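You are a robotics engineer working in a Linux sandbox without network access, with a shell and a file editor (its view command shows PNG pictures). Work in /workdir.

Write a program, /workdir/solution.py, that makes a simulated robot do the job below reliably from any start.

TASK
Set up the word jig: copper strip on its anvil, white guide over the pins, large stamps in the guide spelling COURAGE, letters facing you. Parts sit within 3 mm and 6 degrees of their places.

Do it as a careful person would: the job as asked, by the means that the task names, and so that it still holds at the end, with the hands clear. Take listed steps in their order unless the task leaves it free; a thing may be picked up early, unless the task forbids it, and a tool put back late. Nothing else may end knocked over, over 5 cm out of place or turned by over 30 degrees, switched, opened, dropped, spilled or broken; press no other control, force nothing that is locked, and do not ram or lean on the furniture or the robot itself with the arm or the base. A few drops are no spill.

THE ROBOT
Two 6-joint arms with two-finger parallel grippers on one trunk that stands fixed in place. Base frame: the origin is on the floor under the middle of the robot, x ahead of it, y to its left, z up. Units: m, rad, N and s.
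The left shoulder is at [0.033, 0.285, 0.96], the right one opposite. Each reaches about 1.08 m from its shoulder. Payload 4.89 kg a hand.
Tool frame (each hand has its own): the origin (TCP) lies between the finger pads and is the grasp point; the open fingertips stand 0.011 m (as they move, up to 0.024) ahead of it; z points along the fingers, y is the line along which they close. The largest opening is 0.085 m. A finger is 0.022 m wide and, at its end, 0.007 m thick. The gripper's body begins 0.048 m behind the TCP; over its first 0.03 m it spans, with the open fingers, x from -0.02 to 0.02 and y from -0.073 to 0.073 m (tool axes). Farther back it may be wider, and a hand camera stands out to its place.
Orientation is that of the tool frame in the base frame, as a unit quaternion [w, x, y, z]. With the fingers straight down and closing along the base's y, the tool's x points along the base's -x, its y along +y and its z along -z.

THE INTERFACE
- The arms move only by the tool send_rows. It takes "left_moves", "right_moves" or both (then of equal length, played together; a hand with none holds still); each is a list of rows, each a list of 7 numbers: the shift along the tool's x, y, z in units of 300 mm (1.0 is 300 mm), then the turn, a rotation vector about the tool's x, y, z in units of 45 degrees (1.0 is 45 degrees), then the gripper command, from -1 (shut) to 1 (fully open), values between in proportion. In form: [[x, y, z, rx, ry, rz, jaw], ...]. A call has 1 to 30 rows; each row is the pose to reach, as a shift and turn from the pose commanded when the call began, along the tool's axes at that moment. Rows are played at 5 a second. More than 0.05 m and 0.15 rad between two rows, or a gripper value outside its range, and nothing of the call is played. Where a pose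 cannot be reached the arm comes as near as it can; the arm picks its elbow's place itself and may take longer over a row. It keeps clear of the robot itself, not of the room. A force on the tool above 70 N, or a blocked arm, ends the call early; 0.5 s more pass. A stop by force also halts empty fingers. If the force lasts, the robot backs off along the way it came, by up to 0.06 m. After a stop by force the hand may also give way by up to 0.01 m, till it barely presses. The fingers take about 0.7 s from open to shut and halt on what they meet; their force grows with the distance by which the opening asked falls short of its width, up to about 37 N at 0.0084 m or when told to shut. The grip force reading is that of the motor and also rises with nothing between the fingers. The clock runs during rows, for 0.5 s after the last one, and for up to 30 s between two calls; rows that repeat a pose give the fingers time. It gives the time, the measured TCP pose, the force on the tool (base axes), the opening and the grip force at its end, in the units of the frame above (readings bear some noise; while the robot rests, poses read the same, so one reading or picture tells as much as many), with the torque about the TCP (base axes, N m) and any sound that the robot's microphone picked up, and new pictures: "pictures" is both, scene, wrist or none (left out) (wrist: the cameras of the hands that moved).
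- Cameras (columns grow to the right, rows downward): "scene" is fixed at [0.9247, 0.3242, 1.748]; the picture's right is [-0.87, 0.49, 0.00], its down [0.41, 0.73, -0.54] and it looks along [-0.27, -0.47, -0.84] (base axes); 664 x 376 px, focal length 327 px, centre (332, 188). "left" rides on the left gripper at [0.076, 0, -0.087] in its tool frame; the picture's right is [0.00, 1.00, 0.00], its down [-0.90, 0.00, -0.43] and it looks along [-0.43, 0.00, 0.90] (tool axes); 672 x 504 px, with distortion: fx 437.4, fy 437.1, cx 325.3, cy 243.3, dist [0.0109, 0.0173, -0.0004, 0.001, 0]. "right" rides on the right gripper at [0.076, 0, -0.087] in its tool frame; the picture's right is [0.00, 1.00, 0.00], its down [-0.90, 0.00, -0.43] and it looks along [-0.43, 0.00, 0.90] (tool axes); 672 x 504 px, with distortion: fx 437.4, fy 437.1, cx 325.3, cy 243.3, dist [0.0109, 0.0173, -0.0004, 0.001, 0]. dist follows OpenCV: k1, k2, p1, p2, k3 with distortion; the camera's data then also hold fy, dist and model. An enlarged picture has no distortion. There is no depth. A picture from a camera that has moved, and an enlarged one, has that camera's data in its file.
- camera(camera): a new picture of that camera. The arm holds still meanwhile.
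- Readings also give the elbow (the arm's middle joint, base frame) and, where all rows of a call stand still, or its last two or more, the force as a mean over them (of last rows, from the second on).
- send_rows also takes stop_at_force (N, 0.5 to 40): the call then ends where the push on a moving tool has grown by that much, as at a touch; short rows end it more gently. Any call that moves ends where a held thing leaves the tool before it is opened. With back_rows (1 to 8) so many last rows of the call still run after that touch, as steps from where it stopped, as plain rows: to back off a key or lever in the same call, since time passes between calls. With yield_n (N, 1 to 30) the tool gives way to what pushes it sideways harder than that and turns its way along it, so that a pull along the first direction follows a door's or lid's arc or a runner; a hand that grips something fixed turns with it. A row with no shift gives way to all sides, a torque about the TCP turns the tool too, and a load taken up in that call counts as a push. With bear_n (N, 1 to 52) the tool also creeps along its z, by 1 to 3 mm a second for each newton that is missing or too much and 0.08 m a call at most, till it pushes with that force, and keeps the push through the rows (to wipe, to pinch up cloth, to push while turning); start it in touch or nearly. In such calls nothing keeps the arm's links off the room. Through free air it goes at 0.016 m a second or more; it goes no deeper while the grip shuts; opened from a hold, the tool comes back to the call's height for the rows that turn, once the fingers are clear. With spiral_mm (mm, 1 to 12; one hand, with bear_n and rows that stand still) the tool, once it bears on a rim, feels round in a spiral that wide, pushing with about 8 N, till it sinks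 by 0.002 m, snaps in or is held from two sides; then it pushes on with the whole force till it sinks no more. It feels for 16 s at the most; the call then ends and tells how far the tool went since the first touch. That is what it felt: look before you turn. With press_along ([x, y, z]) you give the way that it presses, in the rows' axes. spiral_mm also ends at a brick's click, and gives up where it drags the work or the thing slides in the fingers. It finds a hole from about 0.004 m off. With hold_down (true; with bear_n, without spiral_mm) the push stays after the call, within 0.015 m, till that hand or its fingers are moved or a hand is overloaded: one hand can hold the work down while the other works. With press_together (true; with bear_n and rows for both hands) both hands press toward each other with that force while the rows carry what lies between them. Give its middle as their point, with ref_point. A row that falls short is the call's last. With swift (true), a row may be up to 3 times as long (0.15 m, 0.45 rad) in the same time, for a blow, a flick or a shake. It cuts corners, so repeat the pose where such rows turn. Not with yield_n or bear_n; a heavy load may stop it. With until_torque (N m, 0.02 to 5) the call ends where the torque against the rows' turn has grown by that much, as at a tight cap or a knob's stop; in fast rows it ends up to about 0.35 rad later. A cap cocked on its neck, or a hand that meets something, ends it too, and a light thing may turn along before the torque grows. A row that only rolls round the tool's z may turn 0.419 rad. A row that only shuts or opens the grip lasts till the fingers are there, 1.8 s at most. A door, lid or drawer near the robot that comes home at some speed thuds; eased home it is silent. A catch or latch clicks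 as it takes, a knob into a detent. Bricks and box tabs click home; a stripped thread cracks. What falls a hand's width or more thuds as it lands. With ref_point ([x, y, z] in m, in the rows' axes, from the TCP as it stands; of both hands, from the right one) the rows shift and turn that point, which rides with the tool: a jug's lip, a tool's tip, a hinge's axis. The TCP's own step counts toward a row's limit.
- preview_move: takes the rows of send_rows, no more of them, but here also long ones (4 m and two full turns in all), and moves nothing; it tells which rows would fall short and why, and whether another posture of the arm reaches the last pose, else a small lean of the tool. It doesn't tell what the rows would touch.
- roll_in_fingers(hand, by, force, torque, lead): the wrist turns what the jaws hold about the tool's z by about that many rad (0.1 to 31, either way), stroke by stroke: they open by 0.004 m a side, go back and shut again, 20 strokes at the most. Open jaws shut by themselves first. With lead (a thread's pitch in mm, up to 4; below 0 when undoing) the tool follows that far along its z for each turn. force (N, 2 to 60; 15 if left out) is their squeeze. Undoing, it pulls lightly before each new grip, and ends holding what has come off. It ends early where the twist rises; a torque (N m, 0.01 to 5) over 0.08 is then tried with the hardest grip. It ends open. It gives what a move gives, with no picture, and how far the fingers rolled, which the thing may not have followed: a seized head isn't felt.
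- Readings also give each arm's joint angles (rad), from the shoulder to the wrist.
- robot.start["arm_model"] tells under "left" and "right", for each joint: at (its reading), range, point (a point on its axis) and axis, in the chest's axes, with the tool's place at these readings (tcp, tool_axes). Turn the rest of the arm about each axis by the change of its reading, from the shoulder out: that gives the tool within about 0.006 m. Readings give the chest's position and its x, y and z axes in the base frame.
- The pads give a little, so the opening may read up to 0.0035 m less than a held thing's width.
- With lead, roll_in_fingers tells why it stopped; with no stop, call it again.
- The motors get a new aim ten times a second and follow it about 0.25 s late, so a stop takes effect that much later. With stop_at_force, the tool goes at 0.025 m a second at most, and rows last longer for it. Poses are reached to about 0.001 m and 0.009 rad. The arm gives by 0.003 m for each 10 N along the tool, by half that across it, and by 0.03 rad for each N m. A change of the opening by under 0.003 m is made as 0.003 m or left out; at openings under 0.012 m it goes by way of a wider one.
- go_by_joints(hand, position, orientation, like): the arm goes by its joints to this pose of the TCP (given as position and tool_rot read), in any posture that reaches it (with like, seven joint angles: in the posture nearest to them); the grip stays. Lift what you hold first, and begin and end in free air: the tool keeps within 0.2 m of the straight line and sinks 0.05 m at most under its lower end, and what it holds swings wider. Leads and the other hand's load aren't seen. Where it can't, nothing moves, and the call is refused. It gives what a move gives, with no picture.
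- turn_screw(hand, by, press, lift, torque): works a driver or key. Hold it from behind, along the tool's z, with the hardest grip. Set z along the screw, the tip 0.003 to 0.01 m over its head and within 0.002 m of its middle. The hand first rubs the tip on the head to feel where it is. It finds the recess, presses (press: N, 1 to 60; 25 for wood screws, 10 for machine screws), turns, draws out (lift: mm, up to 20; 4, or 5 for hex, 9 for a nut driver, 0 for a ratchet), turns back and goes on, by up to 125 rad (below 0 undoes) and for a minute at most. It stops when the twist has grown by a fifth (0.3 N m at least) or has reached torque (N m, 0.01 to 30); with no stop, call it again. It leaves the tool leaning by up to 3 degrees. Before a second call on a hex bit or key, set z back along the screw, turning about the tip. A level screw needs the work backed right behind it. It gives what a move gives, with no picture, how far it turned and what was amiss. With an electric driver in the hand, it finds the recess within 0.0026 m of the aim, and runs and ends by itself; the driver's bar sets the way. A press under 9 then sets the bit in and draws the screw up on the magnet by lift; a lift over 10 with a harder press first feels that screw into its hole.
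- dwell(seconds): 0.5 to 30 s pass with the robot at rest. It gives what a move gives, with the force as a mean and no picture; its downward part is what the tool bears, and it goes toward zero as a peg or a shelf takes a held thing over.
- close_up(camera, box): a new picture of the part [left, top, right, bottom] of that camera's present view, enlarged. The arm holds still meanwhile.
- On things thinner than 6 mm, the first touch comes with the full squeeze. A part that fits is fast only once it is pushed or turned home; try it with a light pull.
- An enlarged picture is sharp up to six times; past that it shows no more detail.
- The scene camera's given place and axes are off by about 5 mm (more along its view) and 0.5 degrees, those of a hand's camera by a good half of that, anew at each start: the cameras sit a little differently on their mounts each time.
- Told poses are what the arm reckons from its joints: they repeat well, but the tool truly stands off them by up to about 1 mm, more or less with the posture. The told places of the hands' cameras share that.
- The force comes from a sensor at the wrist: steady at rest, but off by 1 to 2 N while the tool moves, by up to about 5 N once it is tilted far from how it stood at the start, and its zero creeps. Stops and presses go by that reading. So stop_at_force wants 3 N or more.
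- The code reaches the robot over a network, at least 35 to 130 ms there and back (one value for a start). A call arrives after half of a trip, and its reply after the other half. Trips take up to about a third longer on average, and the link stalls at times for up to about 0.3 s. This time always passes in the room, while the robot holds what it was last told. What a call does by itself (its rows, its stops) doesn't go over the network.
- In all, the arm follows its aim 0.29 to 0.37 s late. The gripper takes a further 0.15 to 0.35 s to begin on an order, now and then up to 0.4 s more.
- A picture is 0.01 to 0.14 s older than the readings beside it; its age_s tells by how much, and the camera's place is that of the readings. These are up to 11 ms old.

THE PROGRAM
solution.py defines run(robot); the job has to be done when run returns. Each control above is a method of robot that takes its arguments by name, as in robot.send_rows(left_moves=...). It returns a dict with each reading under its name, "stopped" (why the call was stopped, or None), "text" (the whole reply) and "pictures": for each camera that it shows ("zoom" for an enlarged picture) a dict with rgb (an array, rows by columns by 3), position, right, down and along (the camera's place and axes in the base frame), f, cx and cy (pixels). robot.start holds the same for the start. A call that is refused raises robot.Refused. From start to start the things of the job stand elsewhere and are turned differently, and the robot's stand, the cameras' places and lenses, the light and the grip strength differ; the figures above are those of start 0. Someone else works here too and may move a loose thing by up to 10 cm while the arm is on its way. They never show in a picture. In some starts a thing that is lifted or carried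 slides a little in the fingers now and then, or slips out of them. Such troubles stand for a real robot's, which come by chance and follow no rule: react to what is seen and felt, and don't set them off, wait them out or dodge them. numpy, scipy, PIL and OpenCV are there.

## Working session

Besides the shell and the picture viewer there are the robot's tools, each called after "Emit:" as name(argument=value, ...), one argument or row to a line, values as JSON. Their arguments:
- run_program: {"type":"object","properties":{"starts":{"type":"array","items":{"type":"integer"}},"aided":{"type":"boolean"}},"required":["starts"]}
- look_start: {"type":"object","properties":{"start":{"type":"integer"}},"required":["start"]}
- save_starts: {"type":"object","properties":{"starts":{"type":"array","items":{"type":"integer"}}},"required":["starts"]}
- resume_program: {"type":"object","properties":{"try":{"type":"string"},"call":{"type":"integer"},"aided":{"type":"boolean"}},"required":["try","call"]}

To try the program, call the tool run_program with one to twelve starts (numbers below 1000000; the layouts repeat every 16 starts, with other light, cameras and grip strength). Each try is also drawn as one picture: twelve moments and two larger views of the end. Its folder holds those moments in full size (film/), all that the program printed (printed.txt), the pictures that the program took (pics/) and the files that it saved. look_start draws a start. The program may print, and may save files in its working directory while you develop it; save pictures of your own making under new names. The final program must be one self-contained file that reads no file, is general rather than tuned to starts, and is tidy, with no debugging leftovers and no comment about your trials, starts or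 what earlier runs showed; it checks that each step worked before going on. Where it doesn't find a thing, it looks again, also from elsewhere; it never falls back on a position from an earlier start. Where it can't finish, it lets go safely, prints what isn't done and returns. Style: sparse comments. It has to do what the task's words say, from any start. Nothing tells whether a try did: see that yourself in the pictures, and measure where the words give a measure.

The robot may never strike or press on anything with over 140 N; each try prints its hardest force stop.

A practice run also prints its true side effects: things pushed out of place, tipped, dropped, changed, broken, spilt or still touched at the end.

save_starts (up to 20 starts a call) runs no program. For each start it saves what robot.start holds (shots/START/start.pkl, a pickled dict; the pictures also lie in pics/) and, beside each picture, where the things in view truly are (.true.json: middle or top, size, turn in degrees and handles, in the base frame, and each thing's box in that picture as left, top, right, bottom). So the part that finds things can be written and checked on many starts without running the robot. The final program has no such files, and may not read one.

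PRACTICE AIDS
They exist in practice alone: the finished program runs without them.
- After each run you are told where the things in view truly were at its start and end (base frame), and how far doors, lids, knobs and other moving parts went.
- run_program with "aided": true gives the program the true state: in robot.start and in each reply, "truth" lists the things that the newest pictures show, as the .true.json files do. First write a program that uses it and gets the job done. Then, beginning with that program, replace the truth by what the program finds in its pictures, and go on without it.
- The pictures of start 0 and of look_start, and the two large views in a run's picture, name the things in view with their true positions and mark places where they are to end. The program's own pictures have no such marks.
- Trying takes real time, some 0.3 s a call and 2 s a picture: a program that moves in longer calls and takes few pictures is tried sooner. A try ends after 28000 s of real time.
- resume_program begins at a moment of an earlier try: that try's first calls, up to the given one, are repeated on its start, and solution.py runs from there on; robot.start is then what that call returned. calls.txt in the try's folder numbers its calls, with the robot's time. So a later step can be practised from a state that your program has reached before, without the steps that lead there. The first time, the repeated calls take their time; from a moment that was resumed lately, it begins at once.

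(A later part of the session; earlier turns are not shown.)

```bash
cd /workdir && cat src/a_geometry.py src/b_vision.py
```

```text
"""Sets up the word jig: strip on the anvil, guide over the pins, stamps spelling the word."""
import contextlib
import functools
import itertools
from collections import namedtuple

import cv2
import numpy as np
from scipy.spatial.transform import Rotation

WORD = "COURAGE"
MM = 0.001
DEG = np.pi / 180
X, Y, Z = np.eye(3)
TABLE_HEIGHT = 0.8


class Trouble(Exception):
    """A step did not work."""


# ---------------------------------------------------------------- poses, as 4 x 4 matrices

def pose(position=(0, 0, 0), rotation=np.eye(3)):
    T = np.eye(4)
    T[:3, :3], T[:3, 3] = rotation, position
    return T


def shift(x=0.0, y=0.0, z=0.0):
    return pose((x, y, z))


def turn(vector):
    return pose(rotation=cv2.Rodrigues(np.asarray(vector, float))[0])


def inv(T):
    return pose(-T[:3, :3].T @ T[:3, 3], T[:3, :3].T)


def apply(T, points):
    return points @ T[:3, :3].T + T[:3, 3]


def twist(T):
    return np.r_[T[:3, 3], Rotation.from_matrix(T[:3, :3]).as_rotvec()]


def untwist(step):
    return shift(*step[:3]) @ turn(step[3:])


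def gap(A, B):
    """Distance and angle between two poses."""
    step = twist(inv(A) @ B)
    return np.linalg.norm(step[:3]), np.linalg.norm(step[3:])


def unit(v):
    return v / np.linalg.norm(v, axis=-1, keepdims=True)


CORNERS = np.array(list(itertools.product((-1, 1), repeat=3)))
QUARTERS = [turn(Z * k * np.pi / 2) for k in range(4)]


# ---------------------------------------------------------------- shapes of the things, in mm

def rectangle(x, y, z, hx, hy):
    return np.array([(x - hx, y - hy, z), (x + hx, y - hy, z), (x + hx, y + hy, z), (x - hx, y + hy, z)], float)


def circle(x, y, z, radius):
    return np.array([(x + radius * np.cos(a), y + radius * np.sin(a), z) for a in np.arange(0, 360, 30) * DEG])


class Shape:
    """Edges, to find a thing in a picture, and boxes, for what it hides and blocks."""

    def __init__(self, name, spacing, colour=None, rolls=(), dark=False, lying=np.eye(4)):
        self.name, self.spacing, self.dark = name, spacing, dark
        self.rolls = rolls  # about its length, in degrees: first guesses at how it lies
        self.lying = lying  # the turn that lays it flat along y
        self.colour = colour  # of r, g and b: greater on the thing than around it
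        self.samples = np.zeros((0, 4, 3))  # point, direction, normals of the two faces
        self.boxes = np.zeros((0, 2, 3))  # centre, half size

    @property
    def half(self):
        return self.boxes[0, 1]

    def edge(self, a, b, face, other_face=None):
        a, b = np.asarray(a, float), np.asarray(b, float)
        count = max(1, round(np.linalg.norm(b - a) / self.spacing))
        faces = [face, face if other_face is None else other_face]
        rows = [[(a + (b - a) * (i + 0.5) / count) * MM, unit(b - a), *faces] for i in range(count)]
        self.samples = np.concatenate([self.samples, rows])

    def outline(self, ring):
        for a, b in zip(ring, np.roll(ring, -1, 0)):
            self.edge(a, b, Z)

    def loft(self, *rings):
        """A solid through rectangles that are given from the bottom up."""
        sides = [unit(np.cross(np.roll(low, -1, 0) - low, high - low)) for low, high in zip(rings, rings[1:])]
        faces = [[-Z] * 4, *sides, [Z] * 4]
        for (k, ring), i in itertools.product(enumerate(rings), range(4)):
            self.edge(ring[i], ring[(i + 1) % 4], faces[k][i], faces[k + 1][i])
            if k:
                self.edge(rings[k - 1][i], ring[i], faces[k][i], faces[k][i - 1])

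    def box(self, x, y, z):
        ends = np.array([x, y, z]) * MM
        self.boxes = np.concatenate([self.boxes, [[ends.mean(1), np.ptp(ends, axis=1) / 2]]])
        return self

    def block(self, x, y, z):
        self.loft(*[rectangle(np.mean(x), np.mean(y), h, np.ptp(x) / 2, np.ptp(y) / 2) for h in z])
        return self.box(x, y, z)


GUIDE_HOLES = [54 - 18 * i for i in range(7)]
RACK_SEATS = [shift(45 * MM, (rack + hole) * MM, 42 * MM) for rack in (-208, 208) for hole in (-48, -16, 16, 48)]
STRIP_SEAT, GUIDE_SEAT = shift(z=21 * MM), shift(z=40 * MM)
STAMP_SEATS = [shift(0, y * MM, 19.5 * MM) for y in GUIDE_HOLES]

TABLE = Shape("table", 0).box((-400, 900), (-900, 900), (-100, -4.5))
BOARD = Shape("board", 4, lambda r, g, b: b / r).block((-95, 95), (-290, 290), (-4.5, 4.5))
JIG = Shape("jig", 3, lambda r, g, b: r + g).block((-29.5, 29.5), (-108, 108), (-8, 8))
STRIP = Shape("strip", 2, lambda r, g, b: (r / g) ** 2, (0, -35, 35)).box((-6.35, 6.35), (-76, 76), (-1, 1))
GUIDE = Shape("guide", 3, lambda r, g, b: b, (0, -25, 25, -90, 90)).block((-15, 15), (-106, 106), (-12, 12))
STAMP = Shape("stamp", 1.5, lambda r, g, b: 100 / b, (0, -30, 30), True, turn(X * np.pi / 2))
STAMP.box((-5, 5), (-5, 5), (-37.5, 37.5))


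def add_details():
    JIG.block((-5.25, 5.25), (-76, 76), (8, 20))
    STAMP.loft(*[rectangle(0, 0, z, half, half) for z, half in ((-37.5, 2.8), (-30.5, 4.85), (37.4, 4.85))])
    end = np.array([(np.copysign(2.35, np.cos(a)) + 4 * np.cos(a), 72 + 4 * np.sin(a), 1)
                    for a in np.linspace(0, np.pi, 14)])
    STRIP.outline(np.concatenate([end, end * (-1, -1, 1)]))
    for y in GUIDE_HOLES:
        GUIDE.outline(rectangle(0, y, 12, 6, 6))
    for side in (-1, 1):
        rack, rest, pin = 208 * side, 54.7 * side - 208, 94 * side
        BOARD.block((31, 59), (rack - 66, rack + 66), (4.5, 27))
        BOARD.block((-60, -30), (rest - 4, rest + 4), (4.5, 16.5))
        JIG.box((-10.5, 10.5), (79 * side, 82 * side), (8, 26))
        for wall in ((-10.5, -8), (8, 10.5)):
            JIG.box(wall, (61.5 * side, 82 * side), (8, 26))
        JIG.box((-8, 8), (pin - 8, pin + 8), (8, 28)).box((-4, 4), (pin - 4, pin + 4), (28, 59))
        GUIDE.outline(circle(0, pin, 12, 5))


add_details()


def fingertip(opening):
    """How far the fingertips stand ahead of the TCP."""
    return np.sqrt(0.0575 ** 2 - (opening / 2 - 0.0055) ** 2) - 0.033


@functools.cache
def hand_shape(opening):
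    inner, tip = opening / 2 / MM, fingertip(opening) / MM
    heel = tip - 37.5
    hand = Shape("hand", 1.5, dark=True).box((-40, 40), (-45, 45), (-250, -78)).box((40, 100), (-25, 25), (-130, -72))
    hand.box((-20, 20), (-55 - 0.45 * inner, 55 + 0.45 * inner), (-78, -50))
    for side in (-1, 1):
        face, rubber, back = side * inner, side * (inner + 1.7), side * (inner + 7)
        for y in (face, rubber, back):
            hand.edge((11, y, heel), (11, y, tip - 3), X)
        hand.edge((11, face, heel), (11, back, heel), X)
        hand.edge((10.2, face, tip - 0.8), (10.2, back, tip - 0.8), X)
        hand.edge((-8, face, tip), (8, face, tip), -side * Y)
        hand.edge((-11, face, heel), (-11, face, tip - 3), -side * Y)
        hand.edge((-11, face, heel), (11, face, heel), -side * Y)
        hand.box((-10.8, 10.8), (face, back), (heel, tip - 0.5))
        hand.box((-8, 8), (back, side * (inner + 14)), (heel, tip - 7))
        hand.box((-20, 20), (side * (inner + 3), side * (inner + 34)), (-60, heel - 4))
    return hand


# ---------------------------------------------------------------- seeing

EDGE_FLOOR = 0.012 ** 2
LEGIBLE = 0.78


def edge_field(rgb):
    """Relative contrast per pixel: two channels for twice its direction, one for its energy."""
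    smooth = cv2.GaussianBlur(rgb, (0, 0), 0.9)
    scale = 1 / (8 * (cv2.GaussianBlur(rgb.mean(2), (0, 0), 4) + 40)[..., None])
    gx, gy = cv2.Sobel(smooth, -1, 1, 0) * scale, cv2.Sobel(smooth, -1, 0, 1) * scale
    a, b = (gx * gx - gy * gy).mean(2), (2 * gx * gy).mean(2)
    return np.dstack([a, b, np.hypot(a, b)])


class Frame:
    def __init__(self, T=np.eye(4)):
        self.T = T.copy()


class Body(Frame):
    """A thing whose pose is in the base frame or, while it is in a hand, in that hand's tool frame."""

    def __init__(self, shape, T=np.eye(4), in_hand=False):
        super().__init__(T)
        self.shape, self.in_hand, self.letter = shape, in_hand, None


class View(Frame):
    """A picture. T is the tool's true pose and mount.T the camera's true place on the tool."""

    def __init__(self, picture, T, mount, hand=None):
        super().__init__(T)
        self.told, self.mount, self.hand = T, mount, hand
        self.f, self.centre = picture["f"], np.array([picture["cx"], picture["cy"]])
        self.rgb = np.asarray(picture["rgb"], np.float32)
        self.size = np.array(self.rgb.shape[1::-1])
        self.edges = edge_field(self.rgb)
        self.edge_floor = max(EDGE_FLOOR, 6 * np.median(self.edges[..., 2]))

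    def from_body(self, body):
        return inv(self.mount.T) @ (body.T if body.in_hand else inv(self.T) @ body.T)

    def project(self, points):
        return self.f * points[..., :2] / np.maximum(points[..., 2:], 1e-3) + self.centre

    def sample(self, image, pixels):
        pixels = np.asarray(pixels, np.float32)
        return cv2.remap(image, pixels.reshape(len(pixels), -1, 2), None, cv2.INTER_LINEAR)

    def free_of(self, bodies):
        """A mask of the picture without these bodies."""
        mask = np.ones(self.rgb.shape[:2], np.float32)
        for body in bodies:
            for centre, half in body.shape.boxes:
                corners = apply(self.from_body(body), centre + CORNERS * (half + MM))
                if corners[:, 2].min() > 0.01:
                    cv2.fillConvexPoly(mask, cv2.convexHull(np.int32(self.project(corners))), 0)
        return mask

    def shows(self, points, blockers):
        """Which points, given in the camera's frame, are in the picture with nothing in front."""
        pixels = self.project(points)
        seen = (points[:, 2] > 0.02) & (pixels > 3).all(1) & (pixels < self.size - 4).all(1)
        for body in blockers:
            T = inv(self.from_body(body))
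            rays = (points @ T[:3, :3].T)[:, None] + 1e-12
            middle = (body.shape.boxes[:, 0] - T[:3, 3]) / rays
            reach = (body.shape.boxes[:, 1] - 0.4 * MM) / np.abs(rays)
            enter, leave = (middle - reach).max(2), (middle + reach).min(2)
            seen &= ~((0 < enter) & (enter < leave) & (enter < 1)).any(1)
        return seen

    def visible_edges(self, body, others):
        T = self.from_body(body)
        samples = np.concatenate([body.shape.samples, LETTER_EDGES[body.letter]]) if body.letter else body.shape.samples
        eye = unit(inv(T)[:3, 3] - samples[:, 0])
        samples = samples[(samples[:, 2:] * eye[:, None]).sum(2).max(1) > 0.05]
        blockers = {body, *others, self.hand} - {None, body if len(body.shape.boxes) == 1 else None}
        return samples[self.shows(apply(T, samples[:, 0]), blockers)]

    def match_edges(self, T, samples, spread):
        """Per sample: the plane through the eye and its edge, the way to the picture's edge, and its weight."""
        points = apply(T, samples[:, 0])
        planes = unit(np.cross(points, samples[:, 1] @ T[:3, :3].T) + 1e-12)
        normals = unit(planes[:, :2])
        metres = points[:, 2] / self.f * np.linalg.norm(planes[:, :2], axis=1)
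        width = np.maximum(spread / metres, 0.8)
        reach = int(min(2.5 * np.median(width) + 2, 45))
        steps = np.arange(-reach, reach + 1)
        field = self.sample(self.edges, self.project(points)[:, None] + steps[:, None] * normals[:, None])
        nx, ny = normals.T[..., None]
        energy = np.maximum((field[..., 0] * (nx * nx - ny * ny) + field[..., 1] * 2 * nx * ny
                             - 0.7 * field[..., 2]) / 0.3, 0)
        slope = np.sqrt(energy)
        before, here, after = slope[:, :-2], slope[:, 1:-1], slope[:, 2:]
        peak = (here > before) & (here >= after)
        offset = steps[1:-1] + peak * (after - before) / (2 * np.maximum(2 * here - before - after, 1e-9))
        odds = peak * here ** 2 / (here ** 2 + self.edge_floor) * np.exp(-0.5 * (offset / width[:, None]) ** 2)
        total = odds.sum(1) + 1e-9
        return planes, (odds * offset).sum(1) / total * metres, total / (total + 0.2), odds.max(1)


def looseness(mm, degrees):
    return np.r_[np.broadcast_to(mm, 3) * MM, np.broadcast_to(degrees, 3) * DEG] + 1e-7


def fit(views, bodies, free, others=(), spread=2 * MM, priors=None):
    """Moves the free frames ({frame: looseness}) till the bodies' edges lie on those of the pictures."""
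    priors = {**{frame: frame.T for frame in free}, **(priors or {})}
    column = {frame: slice(6 * i, 6 * i + 6) for i, frame in enumerate(free)}
    stiffness = np.concatenate(list(free.values())) ** -2.0
    for width in np.geomspace(spread, 0.35 * MM, 3):
        pairs = [(view, body, view.visible_edges(body, [*bodies, *others]))
                 for view in views for body in bodies]
        pairs += [(view, view.hand, view.visible_edges(view.hand, [*bodies, *others]))
                  for view in views if view.mount in free]
        for _ in range(4):
            H = np.diag(stiffness)
            g = stiffness * np.concatenate([twist(inv(frame.T) @ priors[frame]) for frame in free])
            for view, body, samples in pairs:
                if not len(samples):
                    continue
                T = view.from_body(body)
                planes, error, weight, _ = view.match_edges(T, samples, width)
                points = apply(T, samples[:, 0])
                chain = [(body, inv(T), 1), (view.mount, np.eye(4), -1)]
                chain += [] if body.in_hand else [(view, view.mount.T, -1)]
                J = np.zeros((len(samples), len(g)))
                for frame, into, sign in chain:
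                    if frame in free:
                        normal = planes @ into[:3, :3].T
                        J[:, column[frame]] = sign * np.c_[normal, np.cross(apply(into, points), normal)]
                weight = weight / (0.8 * MM) ** 2
                H += J.T @ (J * weight[:, None])
                g += J.T @ (error * weight)
            step = np.linalg.solve(H, g)
            for frame in free:
                frame.T = frame.T @ untwist(1.3 * step[column[frame]])


def support(views, body, others=(), spread=0.5 * MM):
    """The share of the body's visible edges that the pictures bear out."""
    found = [np.zeros(10)]
    for view in views:
        samples = view.visible_edges(body, others)
        if len(samples):
            found.append(view.match_edges(view.from_body(body), samples, spread)[3])
    return np.concatenate(found).mean()


def search_flat(views, shape, rest, height, middle, span, cell, others=(), odds=lambda points: 1):
    """Likely poses of a thing that lies like `rest` with its top at `height`, best first."""
    half = np.abs(rest[:3, :3]) @ shape.half
    xs, ys = (np.arange(-s - half.max(), s + half.max(), cell) + m for m, s in zip(middle, span))
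    grid = np.dstack([*np.meshgrid(xs, ys), np.full((len(ys), len(xs)), height)])
    maps = np.zeros((len(ys), len(xs), 4), np.float32)
    for view in views:
        points = apply(inv(view.T @ view.mount.T), grid)
        coarse = points[::4, ::4]
        seen = view.shows(coarse.reshape(-1, 3), {view.hand, *others} - {None}).reshape(coarse.shape[:2])
        seen = np.kron(seen, np.ones((4, 4)))[:len(ys), :len(xs)]
        rgb = view.sample(view.rgb, view.project(points))
        edges = edge_field(rgb)
        edges = edges[..., :2] / (edges[..., 2:] + 4 * EDGE_FLOOR)
        maps += np.dstack([edges, shape.colour(*np.moveaxis(rgb + 10, 2, 0)), seen]) * seen[..., None]
    seen = np.minimum(maps[..., 3], 1)
    a, b, colour = (cv2.GaussianBlur(maps[..., i] / np.maximum(maps[..., 3], 1), (0, 0), 0.8) for i in range(3))

    reach = int(np.hypot(*half[:2]) / cell) + 8
    plane = np.dstack(np.meshgrid(*[np.arange(-reach, reach + 1) * cell] * 2))
    top = shape.samples @ rest[:3, :3].T
    top = top[(top[:, 2:, 2].max(1) > 0.9) & (np.abs(top[:, 0, 2] - half[2]) < 3 * MM)]
    best, best_yaw = np.zeros(seen.shape), np.zeros(seen.shape)
    for yaw in np.arange(-90, 90, 3) * DEG:
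        spin = turn(Z * yaw)[:2, :2]
        outside = (np.abs(plane @ spin) - half[:2]).max(2)
        means = []
        for area in (outside < 0, (outside > cell) & (outside < 6 * cell)):
            kernel = np.float32(area / area.sum())
            means.append(correlate(colour, kernel) / np.maximum(correlate(seen, kernel), 0.01))
        contrast = np.clip((means[0] - means[1]) / (means[0] + means[1] + 1e-6) / 0.3, -1, 1)
        columns, rows = np.round(top[:, 0, :2] @ spin.T / cell).astype(int).T + reach
        angle = 2 * (np.arctan2(top[:, 1, 1], top[:, 1, 0]) + yaw)
        lines = 0
        for field, part in ((a, np.cos(angle)), (b, np.sin(angle))):
            kernel = np.zeros(outside.shape, np.float32)
            np.add.at(kernel, (rows, columns), -part / len(top))
            lines = lines + correlate(field, kernel)
        score = np.maximum(lines, 0) * (0.5 + contrast)
        best, best_yaw = np.maximum(best, score), np.where(score > best, yaw, best_yaw)
    return [(score, shift(*grid[i] - Z * half[2]) @ turn(Z * best_yaw[i]) @ rest)
            for score, i in peaks(best * odds(grid), grid, half.max() / 2, 3)]


def search_tilted(views, shape, floor, middle, span, others, odds):
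    """Likely poses of a long thing that may point any way, best first."""
    length, width = 2 * np.sort(shape.half)[:0:-1]
    cell = width / 3
    axes = [np.arange(m - s, m + s, cell) for m, s in zip(middle, span)] + [np.arange(floor, floor + 0.1, cell)]
    grid = np.stack(np.meshgrid(*axes, indexing="ij"), -1)
    total = np.zeros((*grid.shape[:3], 2), np.float32)
    for view in views:
        eye = view.T @ view.mount.T
        ridges = ridge_map(view, shape, width * view.f * -eye[2, 2] / (eye[2, 3] - floor - 0.015))
        free = view.free_of([body for body in [view.hand, *others] if body and body.shape.dark])
        pixels = view.project(apply(inv(eye), grid))
        total += view.sample(np.dstack([ridges * free, free]), pixels).reshape(total.shape)
    volume = total[..., 0] / (total[..., 1] + 0.5)
    for body in others:
        local = apply(inv(body.T), grid)
        for centre, half in body.shape.boxes:
            volume[(np.abs(local - centre) < half + shape.half.min() - 2 * MM).all(3)] = 0

    probes = np.r_[np.linspace(-0.42, 0.42, 9), -0.68, 0.68] * length / cell
    weights = [1 / 9] * 9 + [-0.2] * 2  # the bar must not go on past its ends
    reach = int(probes.max()) + 1
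    padded = np.pad(volume, reach)
    aims = [turn(Z * yaw * DEG) @ turn(X * pitch * DEG) for pitch in (0, 10, 20, 32, 45, 58, 72, 89)
            for yaw in np.arange(0, 360 if pitch else 180, 8 / np.cos(pitch * DEG))]
    best, best_aim = np.zeros_like(volume), np.zeros(volume.shape, int)
    for index, aim in enumerate(aims):
        starts = np.round(probes[:, None] * aim[:3, 1]).astype(int) + reach
        score = sum(weight * padded[tuple(slice(a, a + n) for a, n in zip(start, volume.shape))]
                    for weight, start in zip(weights, starts))
        best_aim[score > best] = index
        best = np.maximum(best, score)
    return [(score, shift(*grid[i]) @ aims[best_aim[i]] @ shape.lying)
            for score, i in peaks(best * odds(grid), grid, length / 3, 8)]


def ridge_map(view, shape, width):
    """How much each pixel looks like the middle of a bar of that colour and width in pixels."""
    colour = shape.colour(*np.moveaxis(view.rgb + 10, 2, 0))
    colour = cv2.resize(colour, None, fx=5 / width, fy=5 / width, interpolation=cv2.INTER_AREA)
    plane = np.dstack(np.meshgrid(*[np.arange(-8, 9)] * 2))
    ridges = np.zeros_like(colour)
    for angle in np.arange(0, 180, 15) * DEG:
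        across, along = np.moveaxis(plane @ turn(Z * angle)[:2, :2], 2, 0)
        bands = [(np.abs(across - offset) < 1.6) & (np.abs(along) < 4.5) for offset in (0, -5, 5)]
        inside, *flanks = (cv2.filter2D(colour, -1, np.float32(band / band.sum())) for band in bands)
        contrasts = [np.clip((inside - flank) / (inside + flank) / 0.25, 0, 1) for flank in flanks]
        ridges = np.maximum(ridges, np.sqrt(contrasts[0] * contrasts[1]))
    return cv2.resize(ridges, tuple(view.size))


def correlate(image, kernel):
    return cv2.filter2D(image, -1, kernel, borderType=cv2.BORDER_CONSTANT)


def peaks(scores, grid, apart, count):
    for _ in range(count):
        i = np.unravel_index(scores.argmax(), scores.shape)
        yield scores[i], i
        scores = np.where(np.linalg.norm(grid - grid[i], axis=-1) < apart, 0, scores)


def best_fit(views, body, guesses, loose, others, spread=3 * MM, prior=None):
    """Fits the body from several first guesses, leaves it at the best fit and tells its support."""
    results = []
    for guess in guesses:
        body.T = guess
        fit(views, [body], {body: loose}, others, spread, None if prior is None else {body: prior})
        doubt = 0 if prior is None else 0.015 * np.linalg.norm(twist(inv(prior) @ body.T) / loose)
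        results.append((support(views, body, others) - doubt, body.T))
    score, body.T = max(results, key=lambda result: result[0])
    return score


def locate(views, body, others, loose):
    """Fits a long thing whose roll, ends and place along its length are all uncertain."""
    axis = np.eye(3)[body.shape.half.argmax()]
    best_fit(views, body, [body.T @ turn(axis * roll * DEG) for roll in body.shape.rolls], loose, others)
    ends = [np.eye(4), turn(X * np.pi)] if body.shape is STAMP else [np.eye(4)]
    slid = [body.T @ shift(*axis * along * MM) @ end for along in np.arange(-38, 39, 2) for end in ends]
    slid.sort(key=lambda T: -support(views, Body(body.shape, T), others, 1.2 * MM))
    return best_fit(views, body, slid[:3], loose, others, 2 * MM)


TYPEFACE = """
.....+++++..... ............... ..++.......++.. ..++++++++..... ......+++...... ............... ..+++++++++++..
...+########... ....+#####+.... .+##+.....+##+. .##########+... .....+####..... ....++####+.... .+###########..
..+##########.. ...#########... .+##+.....+##+. .###########+.. .....#####..... ...#########... .+##########+..
..###+...+###+. ..####+.+####.. .+##+.....+##+. .###+....+###.. .....#####+.... ..+###+++####.. .+###..........
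.+###......##+. .+###.....###+. .+##+.....+##+. .###+.....###.. ....+##+###.... ..###.....+##.. .+###..........
.###+.......... .+##......+##+. .+##+.....+##+. .###+.....###.. ....###.+##.... .+##+.......... .+###..........
.###........... .###.......###. .+##+.....+##+. .+##+....+###.. ...+##+.+##+... .+##........... .+##########+..
.###........... .###.......###. .+##+.....+##+. .###########... ...+##...###... .###....#####+. .+##########+..
.###........... .###.......###. .+##+.....+##+. .+#########.... ...###+++###... .+##....######. .+###+++++++...
.###+.......... .+##+.....+##+. .+##+.....+##+. .+##+..+###.... ..+#########+.. .+##+.....+##+. .+###..........
.+###......##+. .+###.....###+. .+###.....###+. .+##+...+##+... ..###########.. ..###......###. .+###..........
..###+....###+. ..####+.+###+.. ..###+...+###.. .+##+....###+.. ..###.....###.. ..+###++++###+. .+###..........
..+##########.. ...#########... ..+#########+.. .+##+....+###.. .+##+.....+##+. ...#########+.. .+###########+.
...+########... ....+#####+.... ...+#######+... .+##+.....###+. .###.......###. ....+#####+.... .+###########+.
.....+++++..... ............... .....++++...... ..++.......++.. ..+........+++. ............... ..+++++++++++..
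""".split()


def glyph(letter):
    rows = TYPEFACE[WORD.index(letter)::len(WORD)]
    cells = np.pad(np.float32([[".+#".index(cell) for cell in row] for row in rows]), 1)
    return cv2.GaussianBlur(cv2.resize(cells, None, fx=2, fy=2), (0, 0), 0.8)


def letter_edges(letter):
    """The outline of a letter on a stamp's head, and the ends of the pale label on its front."""
    shape = Shape(letter, 1.5)
    for z in (20, 32):
        shape.edge((-5, -4.3, z), (-5, 4.3, z), -X)
    drawn = np.uint8(cv2.resize(glyph(letter), None, fx=5, fy=5) > 1)
    for contour in cv2.findContours(drawn, cv2.RETR_LIST, cv2.CHAIN_APPROX_NONE)[0]:
        columns, rows = ((len(drawn) - 1) / 2 - contour[::26, 0].T) / 20
        shape.outline(np.c_[rows, columns, np.full(len(rows), 37.5)])
    return shape.samples


GLYPHS = {(letter, k): np.rot90(glyph(letter), k).copy()
          for letter in WORD for k in range(2 if letter == "O" else 4)}
LETTER_EDGES = {letter: letter_edges(letter) for letter in WORD}


def patch(view, body, others, middle, right, down, count):
    """Brightness of a square on a body's face and its size in pixels, or None if it isn't in plain view."""
    steps = (np.arange(count) - (count - 1) / 2) * 0.25 * MM
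    T = view.from_body(body)
    points = apply(T, middle * MM + steps[None, :, None] * right + steps[:, None, None] * down)
    facing = unit(points.mean((0, 1))) @ T[:3, :3] @ np.cross(right, down)
    inner = points[count // 5:-count // 5:3, count // 5:-count // 5:3].reshape(-1, 3)
    if facing < 0.25 or view.shows(inner, {view.hand, *others} - {None, body}).mean() < 0.8:
        return None
    return view.sample(view.rgb, view.project(points)).mean(2), facing * np.ptp(steps) * view.f / T[2, 3]


def read_stamp(views, stamp, others):
    """Names the stamp and turns its frame to its letter; False if its head shows none of the word's."""
    tops = [patch(view, stamp, others, 37.5 * Z, -Y, -X, 44) for view in views]
    tops = [(image, pixels) for image, pixels in filter(None, tops) if pixels > 14]
    if not tops:
        return False
    images, pixels = zip(*tops)
    match = {key: np.average([cv2.matchTemplate(image, drawn, cv2.TM_CCOEFF_NORMED).max() for image in images],
                             weights=np.square(pixels))
             for key, drawn in GLYPHS.items()}
    letter, k = max(match, key=match.get)
    if match[letter, k] < LEGIBLE:
        return False
    if letter == "O":
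        k = max(range(4), key=lambda j: label_votes(views, stamp, others, j) + (j == 0) + match["O", j % 2])
    stamp.letter, stamp.T = letter, stamp.T @ QUARTERS[k]
    return True


def label_votes(views, stamp, others, k):
    """Evidence for the pale label, which marks the letter's front, on the stamp's k-th side."""
    out, across = -QUARTERS[k][:3, 0], -QUARTERS[k][:3, 1]
    votes = 0
    for view in views:
        label, shaft = (patch(view, stamp, others, 5 * out + z * Z, across, -Z, 28) for z in (26, 12))
        if label and shaft:
            votes += label[1] * (1 if np.percentile(label[0], 70) > 1.8 * np.percentile(shaft[0], 70) else -1)
    return votes
```

```bash
cd /workdir && cat src/c_motion.py
```

```text
# ---------------------------------------------------------------- moving

WIDE_OPEN = 0.085
DOWN = turn(Y * np.pi)
AXIS_TURNS = [pose(rotation=R) for R in Rotation.create_group("O").as_matrix()]
PAD = np.array([(x, 0, -z) for x in range(-10, 11, 2) for z in np.arange(0.5, 30)]) * MM

Grip = namedtuple("Grip", "cost T width opening approach touch")


class Obstacles:
    def __init__(self, bodies):
        self.centres = np.concatenate([apply(body.T, body.shape.boxes[:, 0]) for body in bodies])
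        self.halves = np.concatenate([body.shape.boxes[:, 1] for body in bodies])
        self.axes = np.array([body.T[:3, :3].T for body in bodies for _ in body.shape.boxes])

    def gaps(self, shape, T):
        """The gap between each box of the shape and each obstacle, by separating axes."""
        own = np.broadcast_to(T[:3, :3].T, self.axes.shape)
        crossed = unit(np.cross(own[:, :, None], self.axes[:, None]).reshape(-1, 9, 3) + 1e-9)
        tests = np.concatenate([own, self.axes, crossed], 1)
        theirs = np.abs(tests @ self.axes.transpose(0, 2, 1)) @ self.halves[..., None]
        ours = np.abs(tests @ T[:3, :3]) @ shape.boxes[:, 1].T
        apart = np.abs(tests @ (apply(T, shape.boxes[:, 0]).T - self.centres[..., None]))
        return (apart - theirs - ours).max(1)

    def crowding(self, opening, T):
        """A cost for a hand that is close to things, infinite if it meets them."""
        gaps = self.gaps(hand_shape(opening), T)
        return np.inf if gaps.min() < 0.2 * MM else 0.6 * np.square(np.maximum(1 - gaps / (5 * MM), 0)).sum()


def grips(part):
    """Ways to take a part as it lies. T is the tool's pose, and approach its way in, in the part's frame."""
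    upright = sorted(AXIS_TURNS, key=lambda N: -(part.T @ N)[2, 2])[:4]
    for N in upright:
        half = np.abs(N[:3, :3].T) @ part.shape.half
        width, height = round(2 * half[0], 4), 2 * half[2]
        if width > 0.04:
            continue
        depths = [depth for depth in np.array([2, 4.5, 7, 9, 13, 18]) * MM if min(7 * MM, height) <= depth + 1e-6
                  and depth <= height + 5.5 * MM]
        leans = np.array([0, 10, -10, 20, -20, 30, -30, 45, -45, 55, -55]) * DEG
        offsets = np.linspace(-1, 1, 9) * (0.6 * half[1] + 6 * MM)
        for lean, depth, offset in itertools.product(leans, depths, offsets):
            tip = shift(0, offset, half[2] - depth + 11 * MM * abs(np.sin(lean))) @ turn(-X * lean) @ QUARTERS[3] @ DOWN
            pad = apply(tip, PAD)[:, 1:]
            contact = pad[(np.abs(pad) < half[1:]).all(1)]
            if len(contact) < 15:
                continue
            cost = 50 / len(contact) + 5 * MM / depth + (contact[:, 0].mean() / 0.025) ** 2
            for room, extra in ((18 * MM, 0), (9 * MM, 0.6)):
                yield Grip(cost + extra, N @ tip @ shift(z=-fingertip(width)), width, width + room,
                           N[:3, 2] * (depth + 12 * MM), abs(depth - height) < 0.5 * MM)


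def camera_pose(picture):
    axes = np.transpose([picture[name] for name in ("right", "down", "along")])
    return pose(picture["position"], Rotation.from_matrix(axes).as_matrix())


class Arm:
    def __init__(self, robot, side):
        self.robot, self.side, self.sign = robot, side, 1 if side == "left" else -1
        self.held, self.asked, self.error = None, WIDE_OPEN, np.eye(4)
        self.parking = shift(0.45, 0.5 * self.sign, 1.1) @ DOWN
        self.note(robot.start)
        self.told_mount = inv(self.told) @ camera_pose(robot.start["pictures"][side])
        self.mount = Frame(self.told_mount)

        model = robot.start["arm_model"][side]
        chest = pose(robot.start["chest position"], np.transpose(robot.start["chest axes"]))
        self.home, self.limits, points, axes = (np.delete(model[key], 2, 0) for key in ("at", "range", "point", "axis"))
        self.points, self.axes = apply(chest, points), unit(axes @ chest[:3, :3].T)
        self.home_tool = chest @ pose(model["tcp"], np.transpose(model["tool_axes"]))

    @property
    def T(self):
        return self.told @ self.error

    def note(self, reply):
        w, *xyz = reply[self.side + "_tool_rot"]
        self.told = pose(reply[self.side + "_position"], Rotation.from_quat([*xyz, w]).as_matrix())
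        self.opening = round(reply[self.side + "_gripper_width"], 4)

    def forward(self, angles):
        T, points, axes = np.eye(4), [], []
        for point, axis, angle in zip(self.points, self.axes, angles - self.home):
            points.append(apply(T, point))
            axes.append(T[:3, :3] @ axis)
            T = T @ shift(*point) @ turn(axis * angle) @ shift(*-point)
        T = T @ self.home_tool
        return T, np.c_[np.cross(axes, T[:3, 3] - points), axes].T

    def angles_for(self, target):
        """Joint angles for a tool pose, or None if the arm can't take it with ease."""
        angles = self.home.copy()
        for _ in range(40):
            T, J = self.forward(angles)
            miss = np.r_[target[:3, 3] - T[:3, 3], twist(target @ inv(T))[3:]]
            if np.abs(miss).max() < 1e-3:
                angles[5] = (angles[5] + np.pi) % (2 * np.pi) - np.pi
                inside = (angles > self.limits[:, 0] + 0.12) & (angles < self.limits[:, 1] - 0.12)
                return angles if inside.all() and angles[2] > 0.3 and np.sin(angles[4]) > 0.4 else None
            step = np.linalg.solve(J.T @ J + 1e-5 * np.eye(6), J.T @ miss)
            angles += step * min(1, 0.4 / np.abs(step).max())
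            angles[2] = max(angles[2], 0.05)
        return None

    def strain(self, T):
        """A cost for working at this pose and a little above it, infinite if the arm can't."""
        tilt = np.arccos(np.clip(-T[2, 2], -1, 1))
        angles = self.angles_for(shift(z=0.05) @ T) if tilt < 62 * DEG else None
        if angles is None:
            return np.inf
        return 0.6 * tilt ** 2 + 2 * max(0.8 - angles[2], 0) + 0.03 * angles[5] ** 2 + max(-self.sign * T[1, 3], 0)

    def line(self, A, B, step):
        """Poses from A to B; a big turn goes the way that the wrist's range allows."""
        turning = twist(inv(A) @ B)
        if np.linalg.norm(turning[3:]) > 0.1:
            a, b = self.angles_for(A), self.angles_for(B)
            if a is not None and b is not None and abs(a[5] - b[5]) > 2:
                middle = pose((A[:3, 3] + B[:3, 3]) / 2, self.forward((a + b) / 2)[0][:3, :3])
                return self.line(A, middle, step) + self.line(middle, B, step)
        count = int(max(np.linalg.norm(turning[:3]) / step, np.linalg.norm(turning[3:]) / min(5 * step, 0.12))) + 1
        return [A @ untwist(turning * (i + 1) / count) for i in range(count)]

    def play(self, poses, **options):
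        """Plays the poses for as long as the arm keeps up; False if something stopped it."""
        for first in range(0, len(poses), 20):
            steps = [twist(inv(self.T) @ T) for T in poses[first:first + 20]]
            rows = [[*map(float, step / np.repeat([0.3, np.pi / 4], 3)), 2 * self.asked / WIDE_OPEN - 1]
                    for step in steps]
            reply = self.robot.send_rows(**{self.side + "_moves": rows}, **options)
            self.note(reply)
            if self.held and self.opening < 5 * MM:
                lost, self.held = self.held, None
                raise Trouble(f"the {lost.shape.name} slipped out of the fingers")
            if reply["stopped"] or not self.is_at(poses[first + len(rows) - 1], 8 * MM):
                return not reply["stopped"]
        return True

    def is_at(self, target, distance=0.5 * MM):
        away, angle = gap(self.T, target)
        return away < distance and angle < 10 * distance

    def move(self, target, step=0.035):
        for tolerance in (0.5 * MM, 3 * MM, 5 * MM, 5 * MM):
            if self.is_at(target, tolerance):
                return
            if not self.play(self.line(self.T, target, step) + [target]):
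                break
        raise Trouble(f"the {self.side} arm didn't get where it was sent")

    def feel(self, target, force):
        """Goes slowly toward the target; False if something pushed back before it got there."""
        return self.is_at(target) or self.play(self.line(self.T, target, 4 * MM) + [target], stop_at_force=force)

    def set_opening(self, opening):
        if opening != self.asked:
            self.asked = opening
            self.play([self.T] * 4)

    def view(self, box=(0, 0, 672, 504)):
        picture = self.robot.close_up(camera=self.side, box=[float(edge) for edge in box])["pictures"]["zoom"]
        hand = Body(hand_shape(self.opening), in_hand=True)
        return View(picture, camera_pose(picture) @ inv(self.told_mount), self.mount, hand)

    def calibrate(self, views):
        """Finds the camera's true place on the hand from where it shows the fingers."""
        results = []
        for corner in CORNERS:
            self.mount.T = self.told_mount @ shift(*corner * 5 * MM)
            fit(views, [], {self.mount: looseness(6, 0.3)}, spread=3 * MM, priors={self.mount: self.told_mount})
            results.append((sum(support([view], view.hand) for view in views), self.mount.T))
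        self.mount.T = max(results, key=lambda result: result[0])[1]
```

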